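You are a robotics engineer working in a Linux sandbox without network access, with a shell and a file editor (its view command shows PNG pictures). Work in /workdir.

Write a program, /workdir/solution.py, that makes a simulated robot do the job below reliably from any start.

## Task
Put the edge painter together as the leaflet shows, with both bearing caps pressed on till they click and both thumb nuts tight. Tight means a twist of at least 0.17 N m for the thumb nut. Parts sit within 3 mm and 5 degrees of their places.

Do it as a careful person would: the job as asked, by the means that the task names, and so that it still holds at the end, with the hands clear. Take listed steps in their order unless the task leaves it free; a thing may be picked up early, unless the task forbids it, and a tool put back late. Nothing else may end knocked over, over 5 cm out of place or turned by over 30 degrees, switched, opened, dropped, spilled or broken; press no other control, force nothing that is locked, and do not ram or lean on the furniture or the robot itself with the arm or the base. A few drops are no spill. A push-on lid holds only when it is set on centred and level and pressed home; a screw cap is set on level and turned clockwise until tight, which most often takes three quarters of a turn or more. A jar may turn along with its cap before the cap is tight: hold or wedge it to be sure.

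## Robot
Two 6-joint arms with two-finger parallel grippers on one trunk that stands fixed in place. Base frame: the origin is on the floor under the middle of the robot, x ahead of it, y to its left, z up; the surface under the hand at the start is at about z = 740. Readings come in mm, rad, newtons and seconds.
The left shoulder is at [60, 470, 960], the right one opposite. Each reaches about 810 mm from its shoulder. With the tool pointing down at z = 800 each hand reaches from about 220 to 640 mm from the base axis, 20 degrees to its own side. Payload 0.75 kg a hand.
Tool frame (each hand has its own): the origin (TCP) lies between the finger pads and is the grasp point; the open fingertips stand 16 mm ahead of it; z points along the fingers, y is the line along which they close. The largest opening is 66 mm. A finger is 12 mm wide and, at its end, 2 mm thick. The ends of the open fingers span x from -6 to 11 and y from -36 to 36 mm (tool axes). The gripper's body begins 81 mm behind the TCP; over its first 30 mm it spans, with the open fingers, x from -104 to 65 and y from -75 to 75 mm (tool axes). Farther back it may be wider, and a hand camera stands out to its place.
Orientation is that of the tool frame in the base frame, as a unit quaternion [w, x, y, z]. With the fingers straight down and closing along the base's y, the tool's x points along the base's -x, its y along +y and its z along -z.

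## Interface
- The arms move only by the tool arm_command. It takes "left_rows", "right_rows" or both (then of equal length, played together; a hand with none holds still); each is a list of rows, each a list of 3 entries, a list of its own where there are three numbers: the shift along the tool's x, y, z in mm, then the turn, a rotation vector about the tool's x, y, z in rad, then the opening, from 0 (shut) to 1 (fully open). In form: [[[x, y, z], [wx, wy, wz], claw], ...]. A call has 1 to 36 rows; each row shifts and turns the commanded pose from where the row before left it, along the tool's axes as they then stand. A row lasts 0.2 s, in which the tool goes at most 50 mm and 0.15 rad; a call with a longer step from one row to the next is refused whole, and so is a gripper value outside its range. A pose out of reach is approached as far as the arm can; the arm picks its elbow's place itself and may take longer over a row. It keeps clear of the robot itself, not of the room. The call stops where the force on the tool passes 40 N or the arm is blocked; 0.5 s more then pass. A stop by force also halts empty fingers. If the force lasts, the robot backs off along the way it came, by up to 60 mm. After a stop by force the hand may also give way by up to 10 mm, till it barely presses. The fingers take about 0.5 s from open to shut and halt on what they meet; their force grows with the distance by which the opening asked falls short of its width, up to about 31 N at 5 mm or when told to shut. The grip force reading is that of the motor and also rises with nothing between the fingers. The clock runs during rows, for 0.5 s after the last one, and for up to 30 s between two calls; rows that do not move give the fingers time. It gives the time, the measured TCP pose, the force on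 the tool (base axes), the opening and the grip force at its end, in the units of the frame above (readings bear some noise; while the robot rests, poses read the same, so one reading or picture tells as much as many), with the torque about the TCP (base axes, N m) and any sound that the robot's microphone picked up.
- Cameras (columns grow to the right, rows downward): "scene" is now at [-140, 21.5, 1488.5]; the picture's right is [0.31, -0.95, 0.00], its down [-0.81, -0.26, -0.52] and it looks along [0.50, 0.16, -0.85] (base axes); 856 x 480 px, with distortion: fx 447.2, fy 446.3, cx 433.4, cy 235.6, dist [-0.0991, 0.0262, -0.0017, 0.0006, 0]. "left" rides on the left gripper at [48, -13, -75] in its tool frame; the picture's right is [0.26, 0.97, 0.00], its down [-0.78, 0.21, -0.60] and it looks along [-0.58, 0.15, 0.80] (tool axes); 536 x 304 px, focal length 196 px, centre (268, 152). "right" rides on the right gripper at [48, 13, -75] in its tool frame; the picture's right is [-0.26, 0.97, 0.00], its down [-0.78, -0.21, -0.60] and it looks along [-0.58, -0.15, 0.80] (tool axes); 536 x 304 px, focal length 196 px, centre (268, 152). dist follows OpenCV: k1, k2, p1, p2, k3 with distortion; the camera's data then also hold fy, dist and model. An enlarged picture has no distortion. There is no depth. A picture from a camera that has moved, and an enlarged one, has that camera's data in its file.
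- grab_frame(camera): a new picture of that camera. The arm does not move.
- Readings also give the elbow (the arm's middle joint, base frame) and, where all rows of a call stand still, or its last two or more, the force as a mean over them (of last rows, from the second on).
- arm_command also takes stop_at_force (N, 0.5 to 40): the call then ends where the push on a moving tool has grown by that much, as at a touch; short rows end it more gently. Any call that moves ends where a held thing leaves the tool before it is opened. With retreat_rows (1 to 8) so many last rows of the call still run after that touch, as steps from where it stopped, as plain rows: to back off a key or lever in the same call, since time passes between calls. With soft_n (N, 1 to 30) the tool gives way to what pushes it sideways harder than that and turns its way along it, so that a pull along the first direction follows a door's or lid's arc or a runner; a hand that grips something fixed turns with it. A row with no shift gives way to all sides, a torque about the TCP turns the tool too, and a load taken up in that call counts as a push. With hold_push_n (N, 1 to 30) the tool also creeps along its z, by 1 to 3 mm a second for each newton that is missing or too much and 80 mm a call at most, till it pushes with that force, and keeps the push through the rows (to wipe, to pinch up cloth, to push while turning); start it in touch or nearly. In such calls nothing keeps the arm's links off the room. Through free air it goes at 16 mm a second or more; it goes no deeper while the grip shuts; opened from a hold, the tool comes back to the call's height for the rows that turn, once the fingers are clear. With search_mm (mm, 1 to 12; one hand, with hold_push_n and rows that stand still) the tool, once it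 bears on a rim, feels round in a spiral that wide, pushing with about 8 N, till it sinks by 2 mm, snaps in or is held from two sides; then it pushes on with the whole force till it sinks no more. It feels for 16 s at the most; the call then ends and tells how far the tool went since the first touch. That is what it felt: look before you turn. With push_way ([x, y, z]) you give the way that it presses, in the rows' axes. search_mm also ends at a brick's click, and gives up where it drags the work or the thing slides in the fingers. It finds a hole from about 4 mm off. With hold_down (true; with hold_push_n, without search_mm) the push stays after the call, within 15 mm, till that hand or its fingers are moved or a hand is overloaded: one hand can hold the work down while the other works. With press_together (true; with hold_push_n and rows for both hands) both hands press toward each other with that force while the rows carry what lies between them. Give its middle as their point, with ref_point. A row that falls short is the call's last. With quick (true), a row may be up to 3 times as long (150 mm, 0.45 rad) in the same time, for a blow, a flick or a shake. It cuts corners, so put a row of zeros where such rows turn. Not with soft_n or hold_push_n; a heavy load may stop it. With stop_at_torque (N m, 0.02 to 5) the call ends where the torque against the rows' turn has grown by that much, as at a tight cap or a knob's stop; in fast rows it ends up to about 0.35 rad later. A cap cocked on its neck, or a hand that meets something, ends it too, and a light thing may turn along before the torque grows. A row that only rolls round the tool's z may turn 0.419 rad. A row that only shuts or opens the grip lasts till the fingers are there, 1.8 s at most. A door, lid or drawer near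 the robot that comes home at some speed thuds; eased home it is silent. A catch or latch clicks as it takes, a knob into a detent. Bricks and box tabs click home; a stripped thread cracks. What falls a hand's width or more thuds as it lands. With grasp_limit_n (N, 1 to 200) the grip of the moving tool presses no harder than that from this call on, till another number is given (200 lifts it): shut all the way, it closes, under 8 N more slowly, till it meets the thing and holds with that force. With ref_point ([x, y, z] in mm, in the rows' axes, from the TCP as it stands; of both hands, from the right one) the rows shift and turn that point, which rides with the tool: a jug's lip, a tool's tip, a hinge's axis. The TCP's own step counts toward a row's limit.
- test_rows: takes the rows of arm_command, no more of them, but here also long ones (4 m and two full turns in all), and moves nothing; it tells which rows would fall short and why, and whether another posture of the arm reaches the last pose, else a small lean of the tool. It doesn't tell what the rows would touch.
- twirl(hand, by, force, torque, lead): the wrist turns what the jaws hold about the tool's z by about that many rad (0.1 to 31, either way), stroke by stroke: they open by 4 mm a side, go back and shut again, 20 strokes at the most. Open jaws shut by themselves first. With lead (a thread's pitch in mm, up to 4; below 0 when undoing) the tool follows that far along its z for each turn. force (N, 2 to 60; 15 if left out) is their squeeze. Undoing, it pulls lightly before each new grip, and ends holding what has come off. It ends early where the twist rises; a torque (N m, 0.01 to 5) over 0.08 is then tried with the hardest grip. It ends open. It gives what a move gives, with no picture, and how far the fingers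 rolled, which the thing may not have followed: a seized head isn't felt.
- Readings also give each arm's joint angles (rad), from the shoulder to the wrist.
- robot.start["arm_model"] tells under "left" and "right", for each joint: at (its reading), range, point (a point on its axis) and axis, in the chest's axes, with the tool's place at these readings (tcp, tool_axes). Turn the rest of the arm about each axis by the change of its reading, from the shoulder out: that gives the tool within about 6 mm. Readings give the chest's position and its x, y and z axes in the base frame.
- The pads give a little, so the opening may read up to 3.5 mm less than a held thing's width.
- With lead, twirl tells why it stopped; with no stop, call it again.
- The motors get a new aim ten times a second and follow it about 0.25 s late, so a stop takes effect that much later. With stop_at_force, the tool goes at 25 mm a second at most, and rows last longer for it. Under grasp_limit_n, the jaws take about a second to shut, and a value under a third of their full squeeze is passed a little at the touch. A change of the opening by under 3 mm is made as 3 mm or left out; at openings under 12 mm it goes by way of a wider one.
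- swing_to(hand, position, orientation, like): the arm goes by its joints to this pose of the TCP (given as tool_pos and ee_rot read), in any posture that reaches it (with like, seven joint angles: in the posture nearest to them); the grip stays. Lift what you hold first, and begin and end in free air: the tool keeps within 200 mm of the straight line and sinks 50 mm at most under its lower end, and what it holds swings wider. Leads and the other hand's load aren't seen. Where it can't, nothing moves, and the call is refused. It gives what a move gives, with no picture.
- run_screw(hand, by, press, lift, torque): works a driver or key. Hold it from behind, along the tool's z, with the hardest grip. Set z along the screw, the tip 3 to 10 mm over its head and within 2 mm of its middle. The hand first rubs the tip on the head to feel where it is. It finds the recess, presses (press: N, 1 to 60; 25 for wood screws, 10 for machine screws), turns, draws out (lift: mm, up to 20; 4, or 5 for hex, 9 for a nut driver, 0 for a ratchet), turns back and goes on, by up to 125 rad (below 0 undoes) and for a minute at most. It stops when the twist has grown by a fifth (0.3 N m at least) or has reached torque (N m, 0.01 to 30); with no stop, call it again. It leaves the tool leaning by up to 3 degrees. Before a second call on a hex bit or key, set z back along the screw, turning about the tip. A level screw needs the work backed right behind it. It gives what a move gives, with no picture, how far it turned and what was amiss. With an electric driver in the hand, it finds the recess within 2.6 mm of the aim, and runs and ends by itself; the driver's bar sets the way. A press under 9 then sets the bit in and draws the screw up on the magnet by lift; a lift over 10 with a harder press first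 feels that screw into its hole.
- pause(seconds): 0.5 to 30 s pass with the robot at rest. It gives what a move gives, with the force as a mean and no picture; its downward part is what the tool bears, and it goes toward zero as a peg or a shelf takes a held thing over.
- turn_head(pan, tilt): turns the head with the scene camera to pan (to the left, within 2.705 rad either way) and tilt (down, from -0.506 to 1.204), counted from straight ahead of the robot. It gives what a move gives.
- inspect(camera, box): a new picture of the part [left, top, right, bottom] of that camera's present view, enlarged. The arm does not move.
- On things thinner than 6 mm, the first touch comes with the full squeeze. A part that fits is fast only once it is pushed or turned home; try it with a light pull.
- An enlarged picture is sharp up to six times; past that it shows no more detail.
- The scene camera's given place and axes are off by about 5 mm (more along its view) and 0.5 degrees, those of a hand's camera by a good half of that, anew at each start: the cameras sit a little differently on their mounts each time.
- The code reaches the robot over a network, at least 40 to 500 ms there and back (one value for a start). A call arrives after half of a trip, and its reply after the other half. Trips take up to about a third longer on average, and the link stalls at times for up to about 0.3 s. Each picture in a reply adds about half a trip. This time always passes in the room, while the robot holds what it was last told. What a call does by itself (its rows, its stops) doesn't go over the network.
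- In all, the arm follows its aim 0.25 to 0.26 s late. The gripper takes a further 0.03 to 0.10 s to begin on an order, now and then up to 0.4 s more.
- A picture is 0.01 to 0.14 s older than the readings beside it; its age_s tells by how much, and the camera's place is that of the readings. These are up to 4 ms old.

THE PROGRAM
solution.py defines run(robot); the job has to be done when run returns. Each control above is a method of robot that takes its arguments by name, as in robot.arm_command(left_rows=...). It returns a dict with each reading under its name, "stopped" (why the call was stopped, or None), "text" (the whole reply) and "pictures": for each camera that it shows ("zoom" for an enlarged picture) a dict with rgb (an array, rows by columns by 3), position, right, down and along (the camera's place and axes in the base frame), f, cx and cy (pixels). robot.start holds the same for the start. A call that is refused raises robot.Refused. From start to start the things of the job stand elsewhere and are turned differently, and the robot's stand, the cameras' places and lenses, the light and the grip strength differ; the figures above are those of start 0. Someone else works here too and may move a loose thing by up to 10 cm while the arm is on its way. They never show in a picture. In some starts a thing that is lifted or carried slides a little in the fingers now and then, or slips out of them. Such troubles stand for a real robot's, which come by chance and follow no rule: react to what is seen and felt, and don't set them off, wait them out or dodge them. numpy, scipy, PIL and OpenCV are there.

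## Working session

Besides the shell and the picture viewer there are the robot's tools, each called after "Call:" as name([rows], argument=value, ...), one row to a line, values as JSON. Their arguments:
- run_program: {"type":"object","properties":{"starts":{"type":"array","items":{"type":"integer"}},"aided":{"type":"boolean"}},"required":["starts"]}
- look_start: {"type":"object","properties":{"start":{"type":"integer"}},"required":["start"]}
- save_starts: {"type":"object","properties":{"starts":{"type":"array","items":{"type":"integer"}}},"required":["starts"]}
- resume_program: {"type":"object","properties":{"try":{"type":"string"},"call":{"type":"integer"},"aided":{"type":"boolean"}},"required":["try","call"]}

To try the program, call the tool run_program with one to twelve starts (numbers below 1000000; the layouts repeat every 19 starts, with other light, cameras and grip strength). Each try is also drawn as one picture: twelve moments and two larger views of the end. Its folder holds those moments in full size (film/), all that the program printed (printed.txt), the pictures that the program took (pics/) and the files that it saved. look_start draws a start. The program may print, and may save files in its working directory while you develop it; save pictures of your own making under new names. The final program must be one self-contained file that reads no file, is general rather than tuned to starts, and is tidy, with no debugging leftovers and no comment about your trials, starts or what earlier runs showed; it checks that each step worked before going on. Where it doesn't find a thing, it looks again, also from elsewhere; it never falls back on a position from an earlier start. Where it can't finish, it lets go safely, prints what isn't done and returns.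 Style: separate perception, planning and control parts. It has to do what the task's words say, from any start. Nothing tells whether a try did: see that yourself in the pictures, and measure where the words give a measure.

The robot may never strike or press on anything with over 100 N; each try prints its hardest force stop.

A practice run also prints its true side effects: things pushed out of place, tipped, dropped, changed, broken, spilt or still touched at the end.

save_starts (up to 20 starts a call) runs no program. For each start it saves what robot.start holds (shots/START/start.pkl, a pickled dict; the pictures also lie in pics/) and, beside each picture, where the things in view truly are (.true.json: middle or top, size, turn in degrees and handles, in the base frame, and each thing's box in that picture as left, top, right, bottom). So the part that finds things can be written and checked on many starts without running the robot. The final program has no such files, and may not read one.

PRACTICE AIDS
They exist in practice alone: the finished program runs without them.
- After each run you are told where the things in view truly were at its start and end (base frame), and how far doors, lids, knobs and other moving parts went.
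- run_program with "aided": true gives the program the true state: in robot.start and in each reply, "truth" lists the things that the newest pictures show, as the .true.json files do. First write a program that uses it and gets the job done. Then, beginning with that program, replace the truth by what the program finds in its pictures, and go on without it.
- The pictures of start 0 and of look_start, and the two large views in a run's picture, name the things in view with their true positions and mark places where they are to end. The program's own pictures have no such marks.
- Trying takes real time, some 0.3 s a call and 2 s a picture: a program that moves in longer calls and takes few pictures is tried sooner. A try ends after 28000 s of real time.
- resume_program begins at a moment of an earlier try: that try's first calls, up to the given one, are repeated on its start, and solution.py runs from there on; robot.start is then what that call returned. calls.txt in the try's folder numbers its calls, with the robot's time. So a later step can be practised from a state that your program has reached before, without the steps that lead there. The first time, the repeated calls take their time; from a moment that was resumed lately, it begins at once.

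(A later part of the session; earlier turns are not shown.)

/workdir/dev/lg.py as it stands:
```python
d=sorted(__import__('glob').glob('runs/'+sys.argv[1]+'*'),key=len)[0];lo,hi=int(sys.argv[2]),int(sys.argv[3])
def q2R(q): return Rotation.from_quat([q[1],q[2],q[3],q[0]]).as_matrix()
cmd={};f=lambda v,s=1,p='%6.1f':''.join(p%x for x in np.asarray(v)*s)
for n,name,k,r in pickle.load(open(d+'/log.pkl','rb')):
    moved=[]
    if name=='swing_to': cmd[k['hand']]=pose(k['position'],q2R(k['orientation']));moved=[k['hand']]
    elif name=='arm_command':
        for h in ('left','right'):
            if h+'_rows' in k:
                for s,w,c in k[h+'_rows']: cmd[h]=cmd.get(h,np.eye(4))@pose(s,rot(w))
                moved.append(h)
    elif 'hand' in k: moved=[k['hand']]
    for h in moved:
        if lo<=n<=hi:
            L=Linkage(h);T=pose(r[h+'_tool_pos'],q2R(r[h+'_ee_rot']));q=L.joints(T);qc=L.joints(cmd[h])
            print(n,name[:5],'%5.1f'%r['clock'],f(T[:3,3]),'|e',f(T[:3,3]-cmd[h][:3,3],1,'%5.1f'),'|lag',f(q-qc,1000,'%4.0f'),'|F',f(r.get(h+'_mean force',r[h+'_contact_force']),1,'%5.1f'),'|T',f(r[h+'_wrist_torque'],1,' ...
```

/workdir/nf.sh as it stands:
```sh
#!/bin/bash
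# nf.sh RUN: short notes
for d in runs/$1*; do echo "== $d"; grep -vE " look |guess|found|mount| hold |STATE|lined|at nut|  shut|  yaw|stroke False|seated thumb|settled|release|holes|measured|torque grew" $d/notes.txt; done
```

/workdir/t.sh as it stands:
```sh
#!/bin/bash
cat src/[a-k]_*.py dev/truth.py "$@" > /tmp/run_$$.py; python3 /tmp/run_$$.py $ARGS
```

Call:
run_program(starts=[87,88,89,90,91,92,93,94,97,103,104,110], aided=true)

```text
start 87: the program ran to its end; ended at 1405 s after 954 calls; force stops 0; side effects: none; picture: runs/041_start87/film.png
truly, at the start (base frame, mm): edge painter frame middle [550.0, 158.0, 772.0], turned -81.0 degrees; paint trough middle [573.0, 302.0, 751.0], turned 65.0 degrees; paint roller middle [432.0, 162.0, 764.0], turned -96.0 degrees; paint wiper middle [559.0, 25.0, 751.0], turned 176.0 degrees; guide deck middle [401.0, -48.0, 748.0], turned 4.0 degrees; bearing cap middle [415.0, 84.0, 745.0], turned -115.0 degrees; bearing cap middle [334.0, 251.0, 745.0], turned -141.0 degrees; thumb nut middle [493.0, -177.0, 747.0], turned -160.0 degrees; thumb nut middle [333.0, -130.0, 747.0], turned 44.0 degrees; knurled handle nut middle [370.0, 410.0, 748.0], turned -90.0 degrees; knurled handle nut middle [315.0, 410.0, 748.0], turned -90.0 degrees; oval turn lock middle [445.0, 395.0, 749.0], turned -90.0 degrees; roller cradle middle [432.0, 162.0, 754.0], turned -96.0 degrees; rivet cap middle [370.0, 471.0, 745.0], turned -90.0 degrees; rivet cap middle [315.0, 471.0, 745.0], turned -90.0 degrees; strap keeper middle [435.0, 475.0, 744.0], turned -90.0 degrees
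truly, at the end (base frame, mm): edge painter frame middle [509.0, 234.0, 772.0], turned -27.0 degrees; paint trough middle [508.0, 234.0, 763.0], turned 153.0 degrees; paint roller middle [509.0, 233.0, 779.0], turned -27.0 degrees; guide deck middle [508.0, 233.0, 798.0], turned -27.0 degrees; bearing cap middle [498.0, 213.0, 792.0], turned 153.0 degrees; bearing cap middle [520.0, 255.0, 792.0], turned 152.0 degrees; thumb nut middle [577.0, 230.0, 800.0], turned -41.0 degrees; thumb nut middle [441.0, 237.0, 800.0], turned -164.0 degrees; rivet cap middle [315.0, 471.0, 745.0], turned -90.0 degrees; knurled handle nut middle [315.0, 410.0, 748.0], turned -90.0 degrees; rivet cap middle [370.0, 471.0, 745.0], turned -90.0 degrees; rivet cap middle [315.0, 523.0, 745.0], turned -90.0 degrees; short divider middle [322.0, -590.0, 762.0], turned -90.0 degrees; knurled handle nut middle [370.0, 410.0, 748.0], turned -90.0 degrees; short divider middle [290.0, -590.0, 762.0], turned -90.0 degrees; short divider middle [354.0, -590.0, 762.0], turned -90.0 degrees
Trouble: the thumb nut slipped out of the fingers
Trouble: the thumb nut does not sit in its place
The edge painter is put together.
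calls 954 clock 1405 real 990

start 88: the program ran to its end; ended at 1126 s after 797 calls; force stops 0; side effects: none; picture: runs/041_start88/film.png
truly, at the start (base frame, mm): edge painter frame middle [399.0, 100.0, 772.0], turned -96.0 degrees; paint trough middle [512.0, 227.0, 751.0], turned 41.0 degrees; paint roller middle [282.0, 171.0, 764.0], turned -95.0 degrees; paint wiper middle [535.0, 336.0, 751.0], turned 10.0 degrees; guide deck middle [450.0, -185.0, 748.0], turned 158.0 degrees; bearing cap middle [485.0, 7.0, 745.0], turned 76.0 degrees; bearing cap middle [379.0, -13.0, 745.0], turned 14.0 degrees; thumb nut middle [295.0, -127.0, 747.0], turned 117.0 degrees; thumb nut middle [523.0, 73.0, 747.0], turned -128.0 degrees; roller cradle middle [282.0, 170.0, 754.0], turned -95.0 degrees; oval turn lock middle [395.0, 395.0, 749.0], turned -90.0 degrees; knurled handle nut middle [320.0, 410.0, 748.0], turned -90.0 degrees; knurled handle nut middle [265.0, 410.0, 748.0], turned -90.0 degrees; name card frame middle [480.0, 400.0, 744.0], turned -90.0 degrees; rivet cap middle [320.0, 471.0, 745.0], turned -90.0 degrees; strap keeper middle [385.0, 475.0, 744.0], turned -90.0 degrees
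truly, at the end (base frame, mm): edge painter frame middle [411.0, 107.0, 772.0], turned -111.0 degrees; paint trough middle [411.0, 107.0, 763.0], turned -111.0 degrees; paint roller middle [410.0, 107.0, 779.0], turned -111.0 degrees; guide deck middle [411.0, 107.0, 798.0], turned -111.0 degrees; bearing cap middle [389.0, 116.0, 792.0], turned 69.0 degrees; bearing cap middle [432.0, 99.0, 792.0], turned 68.0 degrees; thumb nut middle [414.0, 39.0, 800.0], turned -178.0 degrees; thumb nut middle [407.0, 175.0, 800.0], turned -33.0 degrees; rivet cap middle [320.0, 471.0, 745.0], turned -90.0 degrees; knurled handle nut middle [320.0, 410.0, 748.0], turned -90.0 degrees; rivet cap middle [320.0, 523.0, 745.0], turned -90.0 degrees; strap keeper middle [385.0, 475.0, 744.0], turned -90.0 degrees; rivet cap middle [265.0, 471.0, 745.0], turned -90.0 degrees; long divider middle [336.0, -590.0, 762.0], turned -90.0 degrees; knurled handle nut middle [265.0, 410.0, 748.0], turned -90.0 degrees; short divider middle [304.0, -590.0, 762.0], turned -90.0 degrees
Trouble: the thumb nut is not on its stud
The edge painter is put together.
calls 797 clock 1126 real 822

start 89: the program ran to its end; ended at 1154 s after 878 calls; force stops 0; side effects: none; picture: runs/041_start89/film.png
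truly, at the start (base frame, mm): edge painter frame middle [518.0, 57.0, 772.0], turned -174.0 degrees; paint trough middle [354.0, -5.0, 751.0], turned -143.0 degrees; paint roller middle [458.0, 185.0, 764.0], turned -111.0 degrees; paint wiper middle [459.0, 323.0, 751.0], turned -102.0 degrees; guide deck middle [550.0, -88.0, 748.0], turned -15.0 degrees; bearing cap middle [525.0, -213.0, 745.0], turned -82.0 degrees; bearing cap middle [360.0, 149.0, 745.0], turned -124.0 degrees; thumb nut middle [420.0, -64.0, 747.0], turned -161.0 degrees; thumb nut middle [382.0, -148.0, 747.0], turned 126.0 degrees; roller cradle middle [458.0, 184.0, 754.0], turned -111.0 degrees; knurled handle nut middle [370.0, 410.0, 748.0], turned -90.0 degrees; oval turn lock middle [445.0, 395.0, 749.0], turned -90.0 degrees; knurled handle nut middle [315.0, 410.0, 748.0], turned -90.0 degrees; case lid middle [440.0, -350.0, 767.0], turned 0.0 degrees; name card frame middle [530.0, 400.0, 744.0], turned -90.0 degrees; rivet cap middle [370.0, 471.0, 745.0], turned -90.0 degrees
truly, at the end (base frame, mm): edge painter frame middle [377.0, 26.0, 772.0], turned 178.0 degrees; paint trough middle [376.0, 26.0, 763.0], turned 178.0 degrees; paint roller middle [377.0, 26.0, 779.0], turned 178.0 degrees; paint wiper middle [350.0, 27.0, 775.0], turned 178.0 degrees; guide deck middle [377.0, 26.0, 798.0], turned -2.0 degrees; bearing cap middle [376.0, 2.0, 792.0], turned 179.0 degrees; bearing cap middle [377.0, 49.0, 793.0], turned 178.0 degrees; thumb nut middle [314.0, 0.0, 800.0], turned 171.0 degrees; thumb nut middle [439.0, 52.0, 800.0], turned 115.0 degrees; rivet cap middle [315.0, 471.0, 745.0], turned -90.0 degrees; rivet cap middle [370.0, 471.0, 745.0], turned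 -90.0 degrees; knurled handle nut middle [315.0, 410.0, 748.0], turned -90.0 degrees; short divider middle [322.0, -590.0, 762.0], turned -90.0 degrees; knurled handle nut middle [370.0, 410.0, 748.0], turned -90.0 degrees; short divider middle [354.0, -590.0, 762.0], turned -90.0 degrees; rivet cap middle [315.0, 523.0, 745.0], turned -90.0 degrees
Trouble: the bearing cap slipped out of the fingers
The edge painter is put together.
calls 878 clock 1154 real 892

start 90: the program ran to its end; ended at 1106 s after 812 calls; force stops 0; side effects: none; picture: runs/041_start90/film.png
truly, at the start (base frame, mm): edge painter frame middle [480.0, 20.0, 772.0], turned -90.0 degrees; paint trough middle [557.0, 152.0, 751.0], turned -86.0 degrees; paint roller middle [446.0, 175.0, 764.0], turned -87.0 degrees; paint wiper middle [555.0, 52.0, 751.0], turned 161.0 degrees; guide deck middle [481.0, -225.0, 748.0], turned -100.0 degrees; bearing cap middle [332.0, 37.0, 745.0], turned -55.0 degrees; bearing cap middle [347.0, -150.0, 745.0], turned -35.0 degrees; thumb nut middle [376.0, 35.0, 747.0], turned 68.0 degrees; thumb nut middle [369.0, -62.0, 747.0], turned -178.0 degrees; roller cradle middle [446.0, 174.0, 754.0], turned -87.0 degrees; knurled handle nut middle [315.0, 360.0, 748.0], turned -90.0 degrees; knurled handle nut middle [370.0, 360.0, 748.0], turned -90.0 degrees; oval turn lock middle [445.0, 345.0, 749.0], turned -90.0 degrees; name card frame middle [530.0, 350.0, 744.0], turned -90.0 degrees; rivet cap middle [315.0, 421.0, 745.0], turned -90.0 degrees; rivet cap middle [370.0, 421.0, 745.0], turned -90.0 degrees
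truly, at the end (base frame, mm): edge painter frame middle [330.0, -3.0, 772.0], turned -87.0 degrees; paint trough middle [330.0, -3.0, 763.0], turned -87.0 degrees; paint roller middle [330.0, -4.0, 779.0], turned 93.0 degrees; paint wiper middle [332.0, -29.0, 775.0], turned 94.0 degrees; guide deck middle [329.0, -4.0, 798.0], turned 93.0 degrees; bearing cap middle [307.0, -5.0, 793.0], turned 93.0 degrees; bearing cap middle [354.0, -2.0, 792.0], turned 94.0 degrees; thumb nut middle [299.0, 57.0, 800.0], turned 94.0 degrees; thumb nut middle [361.0, -64.0, 800.0], turned -146.0 degrees; rivet cap middle [315.0, 473.0, 745.0], turned -90.0 degrees; rivet cap middle [370.0, 473.0, 745.0], turned -90.0 degrees; rivet cap middle [315.0, 421.0, 745.0], turned -90.0 degrees; rivet cap middle [370.0, 421.0, 745.0], turned -90.0 degrees; rivet cap middle [315.0, 525.0, 745.0], turned -90.0 degrees; rivet cap middle [370.0, 525.0, 745.0], turned -90.0 degrees; case lid middle [440.0, -400.0, 767.0], turned 0.0 degrees
The edge painter is put together.
calls 812 clock 1106 real 843

start 91: the program ran to its end; ended at 1072 s after 804 calls; force stops 1, the hardest at 40 N; side effects: none; picture: runs/041_start91/film.png
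truly, at the start (base frame, mm): edge painter frame middle [469.0, 10.0, 772.0], turned 102.0 degrees; paint trough middle [613.0, 170.0, 751.0], turned -100.0 degrees; paint roller middle [404.0, 163.0, 764.0], turned -102.0 degrees; paint wiper middle [328.0, 80.0, 751.0], turned 110.0 degrees; guide deck middle [479.0, -154.0, 748.0], turned 6.0 degrees; bearing cap middle [610.0, 34.0, 745.0], turned 68.0 degrees; bearing cap middle [481.0, 230.0, 745.0], turned -42.0 degrees; thumb nut middle [366.0, -127.0, 747.0], turned -1.0 degrees; thumb nut middle [490.0, -251.0, 747.0], turned 25.0 degrees; roller cradle middle [404.0, 162.0, 754.0], turned -102.0 degrees; knurled handle nut middle [365.0, 360.0, 748.0], turned -90.0 degrees; knurled handle nut middle [420.0, 360.0, 748.0], turned -90.0 degrees; oval turn lock middle [495.0, 345.0, 749.0], turned -90.0 degrees; rivet cap middle [365.0, 421.0, 745.0], turned -90.0 degrees; rivet cap middle [420.0, 421.0, 745.0], turned -90.0 degrees; strap keeper middle [485.0, 425.0, 744.0], turned -90.0 degrees
truly, at the end (base frame, mm): edge painter frame middle [378.0, 27.0, 772.0], turned 94.0 degrees; paint trough middle [378.0, 28.0, 763.0], turned -87.0 degrees; paint roller middle [378.0, 27.0, 779.0], turned -86.0 degrees; paint wiper middle [376.0, 54.0, 775.0], turned 93.0 degrees; guide deck middle [378.0, 27.0, 798.0], turned 94.0 degrees; bearing cap middle [355.0, 26.0, 793.0], turned -86.0 degrees; bearing cap middle [402.0, 29.0, 793.0], turned 94.0 degrees; thumb nut middle [410.0, -33.0, 800.0], turned 79.0 degrees; thumb nut middle [346.0, 87.0, 800.0], turned 117.0 degrees; rivet cap middle [365.0, 473.0, 745.0], turned -90.0 degrees; rivet cap middle [365.0, 525.0, 745.0], turned -90.0 degrees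; rivet cap middle [365.0, 421.0, 745.0], turned -90.0 degrees; rivet cap middle [420.0, 473.0, 745.0], turned -90.0 degrees; rivet cap middle [420.0, 525.0, 745.0], turned -90.0 degrees; rivet cap middle [420.0, 421.0, 745.0], turned -90.0 degrees; knurled handle nut middle [365.0, 360.0, 748.0], turned -90.0 degrees
Trouble: stopped in row 1 (left hand): the force on the tool passed its limit at 40 N (the readings are from after the stop); the commanded pose is now the measured one
The edge painter is put together.
calls 804 clock 1072 real 838

start 92: the program ran to its end; ended at 1062 s after 775 calls; force stops 0; side effects: none; picture: runs/041_start92/film.png
truly, at the start (base frame, mm): edge painter frame middle [423.0, 136.0, 772.0], turned -87.0 degrees; paint trough middle [316.0, 179.0, 751.0], turned -20.0 degrees; paint roller middle [282.0, 273.0, 764.0], turned -65.0 degrees; paint wiper middle [474.0, 360.0, 751.0], turned 124.0 degrees; guide deck middle [518.0, -78.0, 748.0], turned -85.0 degrees; bearing cap middle [343.0, -10.0, 745.0], turned 152.0 degrees; bearing cap middle [400.0, -172.0, 745.0], turned -21.0 degrees; thumb nut middle [526.0, 88.0, 747.0], turned -46.0 degrees; thumb nut middle [372.0, -81.0, 747.0], turned -78.0 degrees; roller cradle middle [282.0, 273.0, 754.0], turned -65.0 degrees; case lid middle [390.0, -300.0, 767.0], turned 0.0 degrees; knurled handle nut middle [320.0, 460.0, 748.0], turned -90.0 degrees; oval turn lock middle [395.0, 445.0, 749.0], turned -90.0 degrees; knurled handle nut middle [265.0, 460.0, 748.0], turned -90.0 degrees
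truly, at the end (base frame, mm): edge painter frame middle [428.0, 139.0, 772.0], turned -92.0 degrees; paint trough middle [428.0, 139.0, 763.0], turned -92.0 degrees; paint roller middle [427.0, 139.0, 779.0], turned -92.0 degrees; paint wiper middle [429.0, 165.0, 775.0], turned 88.0 degrees; guide deck middle [428.0, 139.0, 798.0], turned -92.0 degrees; bearing cap middle [451.0, 138.0, 792.0], turned 88.0 degrees; bearing cap middle [404.0, 140.0, 792.0], turned 88.0 degrees; thumb nut middle [402.0, 202.0, 800.0], turned 4.0 degrees; thumb nut middle [454.0, 76.0, 800.0], turned 5.0 degrees; long divider middle [336.0, -540.0, 762.0], turned -90.0 degrees; short divider middle [304.0, -540.0, 762.0], turned -90.0 degrees; short divider middle [272.0, -540.0, 762.0], turned -90.0 degrees; knurled handle nut middle [320.0, 460.0, 748.0], turned -90.0 degrees; short divider middle [240.0, -540.0, 762.0], turned -90.0 degrees; knurled handle nut middle [265.0, 460.0, 748.0], turned -90.0 degrees; rivet cap middle [320.0, 521.0, 745.0], turned -90.0 degrees
The edge painter is put together.
calls 775 clock 1062 real 780

start 93: the program ran to its end; ended at 1442 s after 776 calls; force stops 0; side effects: none; picture: runs/041_start93/film.png
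truly, at the start (base frame, mm): edge painter frame middle [503.0, 55.0, 772.0], turned -79.0 degrees; paint trough middle [515.0, 365.0, 751.0], turned 2.0 degrees; paint roller middle [559.0, 236.0, 764.0], turned -123.0 degrees; paint wiper middle [449.0, 178.0, 751.0], turned 149.0 degrees; guide deck middle [573.0, -121.0, 748.0], turned 3.0 degrees; bearing cap middle [333.0, 245.0, 745.0], turned 66.0 degrees; bearing cap middle [344.0, -97.0, 745.0], turned -39.0 degrees; thumb nut middle [400.0, 160.0, 747.0], turned 32.0 degrees; thumb nut middle [464.0, -98.0, 747.0], turned 44.0 degrees; case lid middle [490.0, -300.0, 767.0], turned 0.0 degrees; roller cradle middle [559.0, 236.0, 754.0], turned -123.0 degrees; knurled handle nut middle [365.0, 460.0, 748.0], turned -90.0 degrees; knurled handle nut middle [420.0, 460.0, 748.0], turned -90.0 degrees; oval turn lock middle [495.0, 445.0, 749.0], turned -90.0 degrees
truly, at the end (base frame, mm): edge painter frame middle [384.0, 52.0, 772.0], turned -85.0 degrees; paint trough middle [384.0, 53.0, 763.0], turned -85.0 degrees; paint roller middle [384.0, 53.0, 779.0], turned -85.0 degrees; paint wiper middle [382.0, 79.0, 775.0], turned 95.0 degrees; guide deck middle [384.0, 52.0, 798.0], turned 95.0 degrees; bearing cap middle [361.0, 50.0, 792.0], turned 94.0 degrees; bearing cap middle [408.0, 54.0, 792.0], turned 95.0 degrees; thumb nut middle [352.0, 112.0, 800.0], turned 52.0 degrees; thumb nut middle [417.0, -7.0, 800.0], turned 108.0 degrees; short divider middle [340.0, -540.0, 762.0], turned -90.0 degrees; short divider middle [372.0, -540.0, 762.0], turned -90.0 degrees; knurled handle nut middle [365.0, 460.0, 748.0], turned -90.0 degrees; short divider middle [404.0, -540.0, 762.0], turned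 -90.0 degrees; rivet cap middle [365.0, 521.0, 745.0], turned -90.0 degrees; long divider middle [436.0, -540.0, 762.0], turned -90.0 degrees; knurled handle nut middle [420.0, 460.0, 748.0], turned -90.0 degrees
Trouble: the trough is not where it was
The edge painter is put together.
calls 776 clock 1441 real 919

start 94: the program ran to its end; ended at 1135 s after 775 calls; force stops 0; side effects: none; picture: runs/041_start94/film.png
truly, at the start (base frame, mm): edge painter frame middle [480.0, 20.0, 772.0], turned -90.0 degrees; paint trough middle [565.0, 60.0, 751.0], turned 104.0 degrees; paint roller middle [371.0, 94.0, 764.0], turned -112.0 degrees; paint wiper middle [278.0, -224.0, 751.0], turned -5.0 degrees; guide deck middle [522.0, -214.0, 748.0], turned 80.0 degrees; bearing cap middle [332.0, 24.0, 745.0], turned -176.0 degrees; bearing cap middle [454.0, 195.0, 745.0], turned -85.0 degrees; thumb nut middle [521.0, 191.0, 747.0], turned -135.0 degrees; thumb nut middle [332.0, -133.0, 747.0], turned 69.0 degrees; roller cradle middle [371.0, 94.0, 754.0], turned -112.0 degrees; knurled handle nut middle [370.0, 360.0, 748.0], turned -90.0 degrees; oval turn lock middle [445.0, 345.0, 749.0], turned -90.0 degrees; knurled handle nut middle [315.0, 360.0, 748.0], turned -90.0 degrees; name card frame middle [530.0, 350.0, 744.0], turned -90.0 degrees; rivet cap middle [370.0, 421.0, 745.0], turned -90.0 degrees; rivet cap middle [315.0, 421.0, 745.0], turned -90.0 degrees
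truly, at the end (base frame, mm): edge painter frame middle [404.0, -31.0, 772.0], turned -122.0 degrees; paint trough middle [404.0, -32.0, 763.0], turned 58.0 degrees; paint roller middle [404.0, -31.0, 779.0], turned -121.0 degrees; paint wiper middle [391.0, -54.0, 775.0], turned 59.0 degrees; guide deck middle [404.0, -32.0, 798.0], turned 58.0 degrees; bearing cap middle [424.0, -43.0, 792.0], turned -121.0 degrees; bearing cap middle [384.0, -18.0, 793.0], turned 58.0 degrees; thumb nut middle [413.0, 36.0, 800.0], turned -97.0 degrees; thumb nut middle [395.0, -99.0, 800.0], turned 56.0 degrees; rivet cap middle [315.0, 473.0, 745.0], turned -90.0 degrees; rivet cap middle [370.0, 473.0, 745.0], turned -90.0 degrees; rivet cap middle [315.0, 421.0, 745.0], turned -90.0 degrees; rivet cap middle [315.0, 525.0, 745.0], turned -90.0 degrees; rivet cap middle [370.0, 421.0, 745.0], turned -90.0 degrees; rivet cap middle [370.0, 525.0, 745.0], turned -90.0 degrees; case lid middle [440.0, -400.0, 767.0], turned 0.0 degrees
The edge painter is put together.
calls 775 clock 1135 real 822

start 97: the program ran to its end; ended at 1544 s after 873 calls; force stops 0; side effects: none; picture: runs/041_start97/film.png
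truly, at the start (base frame, mm): edge painter frame middle [452.0, 70.0, 772.0], turned -166.0 degrees; paint trough middle [615.0, 10.0, 751.0], turned 76.0 degrees; paint roller middle [481.0, 184.0, 764.0], turned -108.0 degrees; paint wiper middle [388.0, -25.0, 751.0], turned 41.0 degrees; guide deck middle [538.0, -220.0, 748.0], turned 74.0 degrees; bearing cap middle [648.0, 116.0, 745.0], turned -170.0 degrees; bearing cap middle [495.0, -51.0, 745.0], turned 68.0 degrees; thumb nut middle [428.0, -109.0, 747.0], turned -104.0 degrees; thumb nut middle [445.0, -182.0, 747.0], turned -18.0 degrees; roller cradle middle [481.0, 183.0, 754.0], turned -108.0 degrees; knurled handle nut middle [365.0, 360.0, 748.0], turned -90.0 degrees; knurled handle nut middle [420.0, 360.0, 748.0], turned -90.0 degrees
truly, at the end (base frame, mm): edge painter frame middle [417.0, 79.0, 772.0], turned -166.0 degrees; paint trough middle [416.0, 79.0, 763.0], turned -166.0 degrees; paint roller middle [417.0, 79.0, 779.0], turned -166.0 degrees; guide deck middle [416.0, 78.0, 798.0], turned 14.0 degrees; bearing cap middle [422.0, 56.0, 792.0], turned 13.0 degrees; bearing cap middle [411.0, 101.0, 792.0], turned -166.0 degrees; thumb nut middle [363.0, 37.0, 800.0], turned -162.0 degrees; thumb nut middle [470.0, 121.0, 800.0], turned -41.0 degrees; rivet cap middle [365.0, 473.0, 745.0], turned -90.0 degrees; rivet cap middle [365.0, 421.0, 745.0], turned -90.0 degrees; rivet cap middle [365.0, 525.0, 745.0], turned -90.0 degrees; rivet cap middle [420.0, 473.0, 745.0], turned -90.0 degrees; rivet cap middle [420.0, 421.0, 745.0], turned -90.0 degrees; knurled handle nut middle [365.0, 360.0, 748.0], turned -90.0 degrees; rivet cap middle [420.0, 525.0, 745.0], turned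 -90.0 degrees; knurled handle nut middle [420.0, 360.0, 748.0], turned -90.0 degrees
The edge painter is put together.
calls 873 clock 1544 real 1008

start 103: the program ran to its end; ended at 1365 s after 813 calls; force stops 0; side effects: none; picture: runs/041_start103/film.png
truly, at the start (base frame, mm): edge painter frame middle [405.0, 63.0, 772.0], turned -91.0 degrees; paint trough middle [509.0, -13.0, 751.0], turned -63.0 degrees; paint roller middle [288.0, 198.0, 764.0], turned -83.0 degrees; paint wiper middle [294.0, 82.0, 751.0], turned -66.0 degrees; guide deck middle [454.0, -170.0, 748.0], turned -60.0 degrees; bearing cap middle [390.0, 252.0, 745.0], turned -116.0 degrees; bearing cap middle [499.0, 230.0, 745.0], turned -40.0 degrees; thumb nut middle [232.0, 31.0, 747.0], turned 162.0 degrees; thumb nut middle [236.0, -206.0, 747.0], turned 51.0 degrees; roller cradle middle [288.0, 197.0, 754.0], turned -83.0 degrees; case lid middle [390.0, -350.0, 767.0], turned 0.0 degrees; knurled handle nut middle [320.0, 410.0, 748.0], turned -90.0 degrees; oval turn lock middle [395.0, 395.0, 749.0], turned -90.0 degrees; knurled handle nut middle [265.0, 410.0, 748.0], turned -90.0 degrees; name card frame middle [480.0, 400.0, 744.0], turned -90.0 degrees; edge painter leaflet middle [684.0, 82.0, 873.0], turned -88.0 degrees
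truly, at the end (base frame, mm): edge painter frame middle [388.0, 54.0, 772.0], turned -110.0 degrees; paint trough middle [388.0, 54.0, 763.0], turned -110.0 degrees; paint roller middle [389.0, 54.0, 779.0], turned 71.0 degrees; paint wiper middle [398.0, 79.0, 775.0], turned -110.0 degrees; guide deck middle [389.0, 54.0, 798.0], turned -110.0 degrees; bearing cap middle [411.0, 47.0, 793.0], turned 71.0 degrees; bearing cap middle [366.0, 62.0, 793.0], turned 71.0 degrees; thumb nut middle [383.0, 122.0, 800.0], turned -109.0 degrees; thumb nut middle [394.0, -14.0, 800.0], turned 109.0 degrees; rivet cap middle [320.0, 471.0, 745.0], turned -90.0 degrees; knurled handle nut middle [320.0, 410.0, 748.0], turned -90.0 degrees; strap keeper middle [385.0, 475.0, 744.0], turned -90.0 degrees; rivet cap middle [320.0, 523.0, 745.0], turned -90.0 degrees; rivet cap middle [265.0, 471.0, 745.0], turned -90.0 degrees; long divider middle [336.0, -590.0, 762.0], turned -90.0 degrees; short divider middle [304.0, -590.0, 762.0], turned -90.0 degrees
Trouble: the bearing cap slipped out of the fingers
The edge painter is put together.
calls 813 clock 1364 real 956

start 104: the program ran to its end; ended at 1301 s after 909 calls; force stops 0; side effects: none; picture: runs/041_start104/film.png
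truly, at the start (base frame, mm): edge painter frame middle [530.0, 20.0, 772.0], turned -90.0 degrees; paint trough middle [611.0, 77.0, 751.0], turned -88.0 degrees; paint roller middle [560.0, 167.0, 764.0], turned -61.0 degrees; paint wiper middle [630.0, -89.0, 751.0], turned 17.0 degrees; guide deck middle [490.0, -169.0, 748.0], turned 96.0 degrees; bearing cap middle [343.0, -108.0, 745.0], turned 18.0 degrees; bearing cap middle [335.0, -200.0, 745.0], turned 106.0 degrees; thumb nut middle [354.0, -1.0, 747.0], turned 53.0 degrees; thumb nut middle [427.0, 73.0, 747.0], turned -30.0 degrees; roller cradle middle [560.0, 167.0, 754.0], turned -61.0 degrees; knurled handle nut middle [365.0, 360.0, 748.0], turned -90.0 degrees; knurled handle nut middle [420.0, 360.0, 748.0], turned -90.0 degrees; oval turn lock middle [495.0, 345.0, 749.0], turned -90.0 degrees; rivet cap middle [365.0, 421.0, 745.0], turned -90.0 degrees; rivet cap middle [420.0, 421.0, 745.0], turned -90.0 degrees
truly, at the end (base frame, mm): edge painter frame middle [422.0, 90.0, 772.0], turned -136.0 degrees; paint trough middle [422.0, 90.0, 763.0], turned -137.0 degrees; paint roller middle [422.0, 90.0, 779.0], turned -136.0 degrees; paint wiper middle [403.0, 72.0, 775.0], turned 43.0 degrees; guide deck middle [422.0, 90.0, 798.0], turned 44.0 degrees; bearing cap middle [439.0, 73.0, 792.0], turned -136.0 degrees; bearing cap middle [406.0, 107.0, 792.0], turned 44.0 degrees; thumb nut middle [397.0, 27.0, 800.0], turned 83.0 degrees; thumb nut middle [448.0, 153.0, 800.0], turned -42.0 degrees; rivet cap middle [365.0, 473.0, 745.0], turned -90.0 degrees; rivet cap middle [365.0, 421.0, 745.0], turned -90.0 degrees; rivet cap middle [365.0, 525.0, 745.0], turned -90.0 degrees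; rivet cap middle [420.0, 473.0, 745.0], turned -90.0 degrees; rivet cap middle [420.0, 421.0, 745.0], turned -90.0 degrees; rivet cap middle [420.0, 525.0, 745.0], turned -90.0 degrees; knurled handle nut middle [365.0, 360.0, 748.0], turned -90.0 degrees
Trouble: the trough slipped out of the fingers
Trouble: the bearing cap slipped out of the fingers
The edge painter is put together.
calls 909 clock 1300 real 922

start 110: the program ran to its end; ended at 1084 s after 769 calls; force stops 0; side effects: none; picture: runs/041_start110/film.png
truly, at the start (base frame, mm): edge painter frame middle [469.0, 10.0, 772.0], turned 102.0 degrees; paint trough middle [613.0, 170.0, 751.0], turned -100.0 degrees; paint roller middle [404.0, 163.0, 764.0], turned -102.0 degrees; paint wiper middle [328.0, 80.0, 751.0], turned 110.0 degrees; guide deck middle [479.0, -154.0, 748.0], turned 6.0 degrees; bearing cap middle [610.0, 34.0, 745.0], turned 68.0 degrees; bearing cap middle [481.0, 230.0, 745.0], turned -42.0 degrees; thumb nut middle [366.0, -127.0, 747.0], turned -1.0 degrees; thumb nut middle [490.0, -251.0, 747.0], turned 25.0 degrees; roller cradle middle [404.0, 162.0, 754.0], turned -102.0 degrees; knurled handle nut middle [365.0, 360.0, 748.0], turned -90.0 degrees; knurled handle nut middle [420.0, 360.0, 748.0], turned -90.0 degrees; oval turn lock middle [495.0, 345.0, 749.0], turned -90.0 degrees; rivet cap middle [365.0, 421.0, 745.0], turned -90.0 degrees; rivet cap middle [420.0, 421.0, 745.0], turned -90.0 degrees; case lid middle [490.0, -400.0, 767.0], turned 0.0 degrees
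truly, at the end (base frame, mm): edge painter frame middle [377.0, 22.0, 772.0], turned 89.0 degrees; paint trough middle [377.0, 22.0, 763.0], turned -91.0 degrees; paint roller middle [377.0, 22.0, 779.0], turned -91.0 degrees; paint wiper middle [378.0, 48.0, 775.0], turned 89.0 degrees; guide deck middle [377.0, 21.0, 798.0], turned 89.0 degrees; bearing cap middle [353.0, 23.0, 792.0], turned -91.0 degrees; bearing cap middle [400.0, 22.0, 792.0], turned 89.0 degrees; thumb nut middle [404.0, -40.0, 800.0], turned 79.0 degrees; thumb nut middle [350.0, 85.0, 800.0], turned 138.0 degrees; rivet cap middle [365.0, 473.0, 745.0], turned -90.0 degrees; rivet cap middle [365.0, 421.0, 745.0], turned -90.0 degrees; rivet cap middle [365.0, 525.0, 745.0], turned -90.0 degrees; rivet cap middle [420.0, 473.0, 745.0], turned -90.0 degrees; rivet cap middle [420.0, 421.0, 745.0], turned -90.0 degrees; rivet cap middle [420.0, 525.0, 745.0], turned -90.0 degrees; knurled handle nut middle [365.0, 360.0, 748.0], turned -90.0 degrees
The edge painter is put together.
calls 769 clock 1084 real 830
```

```bash
cd /workdir; python3 chk.py 041; ./nf.sh 041_start91 | grep -B12 -A14 "TROUBLE" | cut -c1-150; grep -v "lined up\|settled\|final" runs/041_start88/notes.txt | grep -B16 -A22 TROUBLE | cut -c1-150; grep -h "stroke\|firmed\|at nut" runs/040_start77/notes.txt | cut -c1-80
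```

```text
041_start87 parts 8 worst mm 1.4 turn 1 tilt 0 | heard {'snap': 2} | firmed ['F', 'T', 'T'] | troubles 2
041_start88 parts 8 worst mm 1.0 turn 1 tilt 0 | heard {'snap': 2} | firmed ['F', 'F', 'F', 'F'] | troubles 1
041_start89 parts 8 worst mm 1.4 turn 1 tilt 0 | heard {'thud': 1, 'snap': 2} | firmed ['T', 'T'] | troubles 1
041_start90 parts 8 worst mm 1.4 turn 1 tilt 0 | heard {'snap': 2} | firmed ['T', 'T'] | troubles 0
041_start91 parts 8 worst mm 1.3 turn 1 tilt 0 | heard {'snap': 2} | firmed ['T', 'F', 'F'] | troubles 1
041_start92 parts 8 worst mm 1.0 turn 0 tilt 0 | heard {'snap': 2} | firmed ['T', 'T'] | troubles 0
041_start93 parts 8 worst mm 1.5 turn 1 tilt 0 | heard {'snap': 2} | firmed ['T', 'T'] | troubles 1
041_start94 parts 8 worst mm 1.2 turn 1 tilt 0 | heard {'snap': 2} | firmed ['T', 'T'] | troubles 0
041_start97 parts 8 worst mm 1.4 turn 1 tilt 0 | heard {'snap': 2} | firmed ['F', 'T', 'F', 'F'] | troubles 0
041_start103 parts 8 worst mm 1.7 turn 1 tilt 0 | heard {'snap': 2} | firmed ['T', 'T'] | troubles 1
041_start104 parts 8 worst mm 0.9 turn 1 tilt 0 | heard {'snap': 2} | firmed ['T', 'T'] | troubles 2
041_start110 parts 8 worst mm 1.0 turn 0 tilt 0 | heard {'snap': 2} | firmed ['T', 'T'] | troubles 0
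539   shut 20.50 23.40
539   yaw ([400.0, 101.0], -98.0, [95.0])
540 stroke False -2.68 0.04 20.50
545 look left [-0.1 -0.0 -0.0 | -0.0 -0.1 0.0] sup 0.79 n 1072 fr77 cr82 0.9s
545    measured 0.77 0.77 0.00
545 seated thumb nut [-0.3 0.4 -0.0 | 0.8 -1.3 0.4] 0.77 314
552 at nut [0.8 -1.5 -0.1 | 0.2 0.3 -1.7] 0.18
553   shut 20.50 24.20
553   yaw ([402.0, 101.0], -99.0, [155.0])
554 EXTRA arm_command stopped in row 17 (left hand): the held thing left the tool; the commanded pose is now the measured one {}
555 stroke True 0.18 0.00 0.00
560 look left [0.0 -0.1 -0.1 | -0.0 0.0 0.1] sup 0.59 n 1056 fr15 cr84 1.2s
560    measured 0.16 0.19 0.77
560 sought frame [9.1 5.5 0.0 | -0.0 -0.1 -10.2] 0.15 0.77 257
560    measured 0.00 0.00 0.00
560 seated thumb nut [0.0 0.0 -0.0 | 0.0 0.0 0.0] 0.00 0
560 TROUBLE the thumb nut is not on its stud
563 STATE thumb nut
571 look left [0.1 0.0 0.0 | 0.0 -0.0 -0.0] sup 0.79 n 2288 fr73 cr83 0.9s
571    measured 0.73 0.73 0.00
571    measured 0.76 0.77 0.00
571 seated thumb nut [-0.4 1.0 -1.5 | -1.1 -1.4 -0.3] 0.76 286
571 STATE screw
575 look left [0.0 -0.0 -0.3 | 0.1 0.1 0.0] sup 0.81 n 1960 fr79 cr85 1.0s
581 look left [-0.1 0.2 0.3 | 0.0 -0.1 0.0] sup 0.80 n 1073 fr79 cr85 1.1s
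581    measured 0.79 0.79 0.00
581 seated thumb nut [-0.6 0.1 0.5 | 0.4 -0.6 0.9] 0.79 246
587 at nut [0.5 -0.2 1.0 | 0.3 0.4 0.1] 0.65
588   shut 20.50 23.90
588   yaw ([410.0, 106.0], -109.0, [85.0])
589 EXTRA arm_command stopped in row 9 (left hand): the torque grew by the amount asked; the commanded pose is now the measured one {}
590 stroke True 1.72 0.05 10.10
595 look left [-0.2 -0.5 -0.2 | 0.1 -0.0 -0.0] sup 0.79 n 1089 fr78 cr85 1.3s
595    measured 0.76 0.78 0.00
595 seated thumb nut [0.3 0.5 -1.2 | -1.0 0.4 -0.0] 0.76 206
599 at nut [-0.2 0.3 0.2 | 0.6 0.9 0.3] 0.00
600   shut 20.90 24.10
600   yaw ([411.0, 109.0], -110.0, [78.0])
601 EXTRA arm_command stopped in row 4 (left hand): the torque grew by the amount asked; the commanded pose is now the measured one {}
495 at nut [0.4 -0.5 2.4 | -0.0 -0.1 -0.1] 5.83
498 stroke False -2.65 -0.01 20.50
509 at nut [-0.1 -0.1 -1.1 | 0.4 0.1 -0.0] 4.86
512 stroke False -2.65 0.05 20.50
519 at nut [0.0 -0.2 -1.1 | 0.6 0.1 -0.2] 3.81
521 stroke False -2.65 0.04 20.50
528 at nut [0.4 -1.5 1.0 | 1.0 0.4 -0.9] 3.01
530 stroke False -2.66 0.02 20.50
537 at nut [0.2 -0.7 0.0 | 0.5 -0.2 -0.8] 2.08
539 stroke False -2.66 0.04 20.50
546 at nut [0.3 -1.5 2.0 | 0.7 -0.0 -1.1] 1.27
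548 stroke False -2.66 0.06 20.50
559 at nut [0.4 0.1 -0.6 | 0.1 0.0 -2.7] 0.39
561 stroke False -2.69 0.05 20.50
568 at nut [0.1 -0.6 0.0 | 0.8 0.4 -2.2] 0.54
571 stroke True 1.44 0.02 20.50
579 at nut [0.3 -0.8 -0.4 | 0.3 -0.0 -0.1] 0.00
582 stroke True 2.45 -0.01 20.50
589 at nut [0.6 0.0 -0.4 | 0.2 -0.0 0.3] 0.01
591 firmed False 1.66 0.21 21.00
599 at nut [0.6 -0.1 0.5 | 0.3 -0.2 0.2] 0.00
601 firmed False 1.66 0.12 21.00
654 at nut [0.4 -0.6 2.0 | 0.1 -0.2 0.1] 6.47
657 stroke False -2.64 0.06 20.50
668 at nut [0.4 1.0 -0.4 | 0.2 0.1 -0.4] 5.70
671 stroke False -2.66 0.00 20.50
678 at nut [0.1 -0.4 1.4 | 0.7 0.1 -0.6] 4.59
680 stroke False -2.65 0.03 20.50
688 at nut [-0.0 0.3 0.8 | 1.0 0.0 -0.7] 3.96
690 stroke False -2.65 0.05 20.50
697 at nut [0.9 -0.6 1.5 | 0.3 -0.0 -1.1] 3.36
699 stroke False -2.66 0.04 20.50
710 at nut [1.1 0.1 0.1 | 0.5 -0.2 -1.8] 2.02
712 stroke False -2.68 -0.00 20.50
722 at nut [0.2 0.8 -1.3 | 0.6 0.5 -2.6] 1.16
724 stroke False -2.70 0.06 20.50
731 at nut [0.5 -0.2 0.4 | 0.4 -0.1 -1.9] 0.17
734 stroke True 1.41 0.09 20.50
742 at nut [-0.1 0.5 -0.9 | 0.6 0.4 0.4] 0.05
745 stroke True 2.46 -0.03 20.50
752 at nut [-0.6 -0.2 -0.9 | 0.7 0.3 0.2] 0.00
754 firmed False 1.66 0.08 21.00
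762 at nut [0.5 -0.2 1.2 | 0.6 0.8 -0.1] 0.00
764 firmed False 1.66 0.14 21.00
```

```bash
cd /workdir; sed -n '90,130p' dev/harness.py; for r in 041_start88 040_start77 041_start91 041_start97 041_start92; do echo == $r; grep -h "stroke\|firmed\|  yaw\|final yaw\|shut 2[01]" runs/$r/notes.txt | awk '/shut/{g=$4;next} /yaw/{s=$0; sub(/.*\(/,"",s); gsub(/[\[\]\)]/,"",s); n=split(s,a,", "); y=""; for(i=4;i<=n;i++) y=y sprintf("%d ",(a[i]+720)%360); if($0~/final/) print " final",a[3],y; next} {printf "%s[f%d n%s] %s%s %s g%s; ", $1,a[3],y,substr($2,1,1),substr($3,1,1),$5,g}' ; done
```

```text
    Job._install,Job.__init__,Skills.screw,Skills._insert=install2,init2,screw2,insert2
    prepare=Job._prepare
    Job._prepare=lambda s,f: None if STATE else prepare(s,f)
hook_job()
def nut_yaws():
    t=LOG.truth or []
    f=[x for x in t if 'painter frame' in x['name']]
    return f and (f[0]['centre'][:2],f[0]['yaw'],[(n['yaw']-f[0]['yaw'])%360 for n in t if 'thumb' in n['name'] and n['centre'][2]>760])
def hook_nut():
    grip,shut=Skills._grip_nut,Arm.shut_on
    def grip2(s,*a):
        h=grip(s,*a);note('  yaw',nut_yaws());return h
    def shut2(s,w):
        r=shut(s,w);note('  shut',s.gap,LOG.log[-1][3].get(s.hand+'_finger_force'));return r
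    Skills._grip_nut,Arm.shut_on=grip2,shut2
hook_nut()
== 041_start88
468[f-96 n99 ] sF 0.04 g24.20; 484[f-96 n156 ] sF 0.02 g23.80; 493[f-96 n214 ] sF 0.03 g24.40; 502[f-96 n273 ] sF 0.04 g23.50; 519[f-97 n334 ] sF -0.01 g24.10; 528[f-97 n33 ] sF 0.04 g23.60; 540[f-98 n95 ] sF 0.04 g23.40; 555[f-99 n155 ] sT 0.00 g24.20; 590[f-109 n85 ] sT 0.05 g23.90; 602[f-110 n78 ] sT 0.00 g24.10; 610[f-111 n79 ] fF 0.05 g23.90; 619[f-111 n78 ] fF 0.06 g24.30;  final -111.0 78 
673[f-111 n307 78 ] sF 0.06 g23.70; 683[f-111 n13 78 ] sF 0.03 g23.90; 694[f-111 n73 78 ] sF 0.05 g23.90; 703[f-111 n132 78 ] sF 0.03 g23.80; 714[f-111 n192 78 ] sF 0.01 g24.20; 729[f-111 n252 78 ] sF 0.00 g23.80; 741[f-111 n311 78 ] sF 0.03 g24.10; 756[f-110 n10 78 ] sT -0.07 g24.00; 769[f-110 n295 78 ] sT -0.01 g24.00; 781[f-110 n294 78 ] fF 0.21 g24.30; 791[f-111 n294 78 ] fF 0.14 g24.20;  final -111.0 293 78 
== 040_start77
498[f173 n184 ] sF -0.01 g22.90; 512[f173 n238 ] sF 0.05 g23.40; 521[f173 n295 ] sF 0.04 g22.70; 530[f173 n354 ] sF 0.02 g22.90; 539[f173 n53 ] sF 0.04 g23.00; 548[f173 n113 ] sF 0.06 g22.60; 561[f173 n173 ] sF 0.05 g23.10; 571[f172 n232 ] sT 0.02 g23.30; 582[f172 n172 ] sT -0.01 g22.30; 591[f172 n170 ] fF 0.21 g22.50; 601[f172 n170 ] fF 0.12 g22.90;  final 171.0 169 
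657[f171 n170 48 ] sF 0.06 g22.90; 671[f171 n170 103 ] sF 0.00 g22.90; 680[f171 n170 162 ] sF 0.03 g23.20; 690[f172 n169 219 ] sF 0.05 g22.50; 699[f172 n170 279 ] sF 0.04 g23.00; 712[f173 n169 337 ] sF -0.00 g22.80; 724[f173 n169 37 ] sF 0.06 g23.00; 734[f174 n169 94 ] sT 0.09 g22.90; 745[f174 n169 34 ] sT -0.03 g22.90; 754[f174 n169 34 ] fF 0.08 g23.10; 764[f174 n170 33 ] fF 0.14 g22.70;  final 175.0 169 32 
== 041_start91
517[f92 n0 ] sF 0.03 g20.70; 532[f91 n63 ] sF 0.07 g21.20; 552[f91 n123 ] sF 0.03 g21.20; 561[f91 n182 ] sF 0.05 g20.60; 572[f91 n241 ] sF 0.04 g20.90; 581[f92 n300 ] sF 0.02 g20.80; 590[f92 n0 ] sF 0.05 g21.20; 601[f93 n59 ] sT -0.04 g21.20; 611[f92 n346 ] sT -0.00 g21.20; 620[f92 n346 ] fT 0.02 g20.80;  final 92.0 345 
682[f92 n345 51 ] sF 0.01 g21.10; 692[f92 n345 109 ] sF 0.04 g21.40; 703[f92 n346 167 ] sF 0.04 g20.80; 713[f93 n345 225 ] sF 0.03 g20.40; 734[f93 n345 283 ] sF -0.01 g21.10; 743[f92 n345 344 ] sF 0.02 g20.80; 752[f92 n346 46 ] sF 0.03 g20.80; 764[f93 n345 106 ] sT 0.04 g21.20; 776[f93 n345 26 ] sT 0.02 g20.90; 785[f93 n345 25 ] fF 0.15 g21.00; 799[f94 n345 23 ] fF 0.21 g20.90;  final 94.0 345 23 
== 041_start97
573[f-164 n31 ] sF 0.01 g23.90; 582[f-165 n94 ] sF 0.05 g23.70; 595[f-166 n154 ] sF 0.04 g23.20; 604[f-166 n213 ] sF 0.03 g24.30; 617[f-167 n273 ] sF 0.03 g24.10; 626[f-167 n332 ] sF 0.04 g23.90; 637[f-168 n34 ] sF 0.05 g23.80; 647[f-167 n92 ] sT -0.06 g23.90; 657[f-167 n6 ] sT 0.02 g24.10; 666[f-167 n4 ] fF 0.10 g24.40; 677[f-167 n4 ] fT -0.02 g23.70;  final -167.0 4 
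765[f-167 n4 141 ] sF 0.01 g23.80; 774[f-167 n4 201 ] sF 0.03 g23.90; 782[f-167 n4 260 ] sF 0.04 g24.30; 795[f-167 n4 318 ] sF 0.04 g24.00; 808[f-167 n4 18 ] sF 0.02 g24.20; 816[f-167 n5 77 ] sF 0.05 g24.60; 824[f-166 n4 138 ] sF -0.03 g24.20; 835[f-167 n5 199 ] sT 0.01 g23.60; 846[f-166 n4 128 ] sT -0.02 g24.30; 858[f-166 n4 128 ] fF 0.19 g23.70; 868[f-166 n4 126 ] fF 0.21 g24.40;  final -166.0 4 125 
== 041_start92
500[f-88 n117 ] sF 0.02 g32.60; 511[f-88 n177 ] sF 0.02 g32.50; 521[f-88 n236 ] sF 0.03 g33.50; 530[f-89 n295 ] sF 0.09 g33.40; 544[f-89 n352 ] sF 0.07 g33.10; 554[f-90 n50 ] sF 0.03 g33.20; 563[f-91 n107 ] sF 0.02 g33.00; 573[f-91 n162 ] sT -0.06 g32.80; 588[f-91 n98 ] sT -0.01 g32.90; 597[f-91 n97 ] fT 0.00 g32.80;  final -91.0 95 
653[f-92 n96 116 ] sF 0.01 g32.90; 664[f-92 n96 175 ] sF -0.02 g32.80; 677[f-92 n96 233 ] sF 0.05 g33.40; 687[f-91 n95 289 ] sF 0.03 g32.60; 705[f-91 n95 345 ] sF 0.03 g32.70; 718[f-91 n95 41 ] sF 0.01 g33.00; 738[f-90 n95 96 ] sF 0.06 g32.80; 749[f-90 n95 149 ] sT -0.05 g33.40; 760[f-92 n96 102 ] sT 0.02 g32.90; 770[f-92 n96 99 ] fT -0.07 g32.90;  final -92.0 96 97 
```

```bash
cd /workdir; grep -n "TROUBLE" runs/041_start91/notes.txt | cut -c1-60; n=$(grep TROUBLE runs/041_start91/notes.txt | cut -d' ' -f1); grep -v "lined up\|settled\|final\|measured" runs/041_start91/notes.txt | grep -B10 -A12 TROUBLE | cut -c1-120; ARGS="041_start91 $((n-8)) $((n+2))" ./t.sh dev/lg.py | cut -c1-140
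```

```text
233:237 TROUBLE stopped in row 1 (left hand): the force on t
229 arm_c 307.7  601.8  35.3 797.8 |e  -6.0  4.2-40.3 |lag    1  64 -15   8  11  -2 |F   4.6 -4.1 -1.9 |T  -0.05 -0.04 -0.05 |g 29.1 
230 arm_c 312.5  505.4  -2.6 792.6 |e  -1.9  0.8 -5.4 |lag   -1  10  -3   1   8  -4 |F   1.2 -1.1  1.0 |T   0.01  0.07 -0.07 |g 29.1 
233 arm_c 314.2  508.7  -2.9 777.5 |e  -4.6  1.6 -8.6 |lag    2   9   8  -3   4  -0 |F  -1.2  2.6  1.9 |T   0.06  0.05 -0.07 |g 29.1 
234 arm_c 315.0  509.1  -2.2 777.1 |e  -2.7  2.8-10.8 |lag   -1  13   8   1  -3  -6 |F  -1.1  0.3  0.3 |T  -0.02 -0.01  0.02 |g 29.1 
235 arm_c 316.6  507.4  -1.1 768.5 |e  -0.8  1.2 -3.3 |lag   -0   3   5  -0  -3   6 |F  -3.2  2.4  6.5 |T  -0.02  0.00  0.00 |g 29.1 
236 arm_c 317.4  505.9  -2.3 769.5 |e  -2.3 -0.0 -2.3 |lag    2   2   3  -0   3   3 |F  -5.6  4.8  7.5 |T   0.05  0.00 -0.06 |g 36.4 stopped
237 swing 318.2  506.1  -1.5 769.0 |e  -5.6  5.1-22.3 |lag    1  28  10  -7  -4   6 |F  -1.5  1.1  0.6 |T  -0.11 -0.06  0.03 |g 35.4 
238 arm_c 319.4  506.1  -1.6 769.2 |e  -5.8  4.1-21.5 |lag   -0  31   4   2   2  -5 |F   1.1 -0.5 -0.1 |T  -0.02 -0.02  0.00 |g 44.5 
239 arm_c 320.6  506.0  -1.1 769.0 |e  -5.9  4.6-21.7 |lag    0  31   3  -5   4   3 |F  -1.1 -0.3  1.0 |T  -0.03 -0.04  0.07 |g 50.4 
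```

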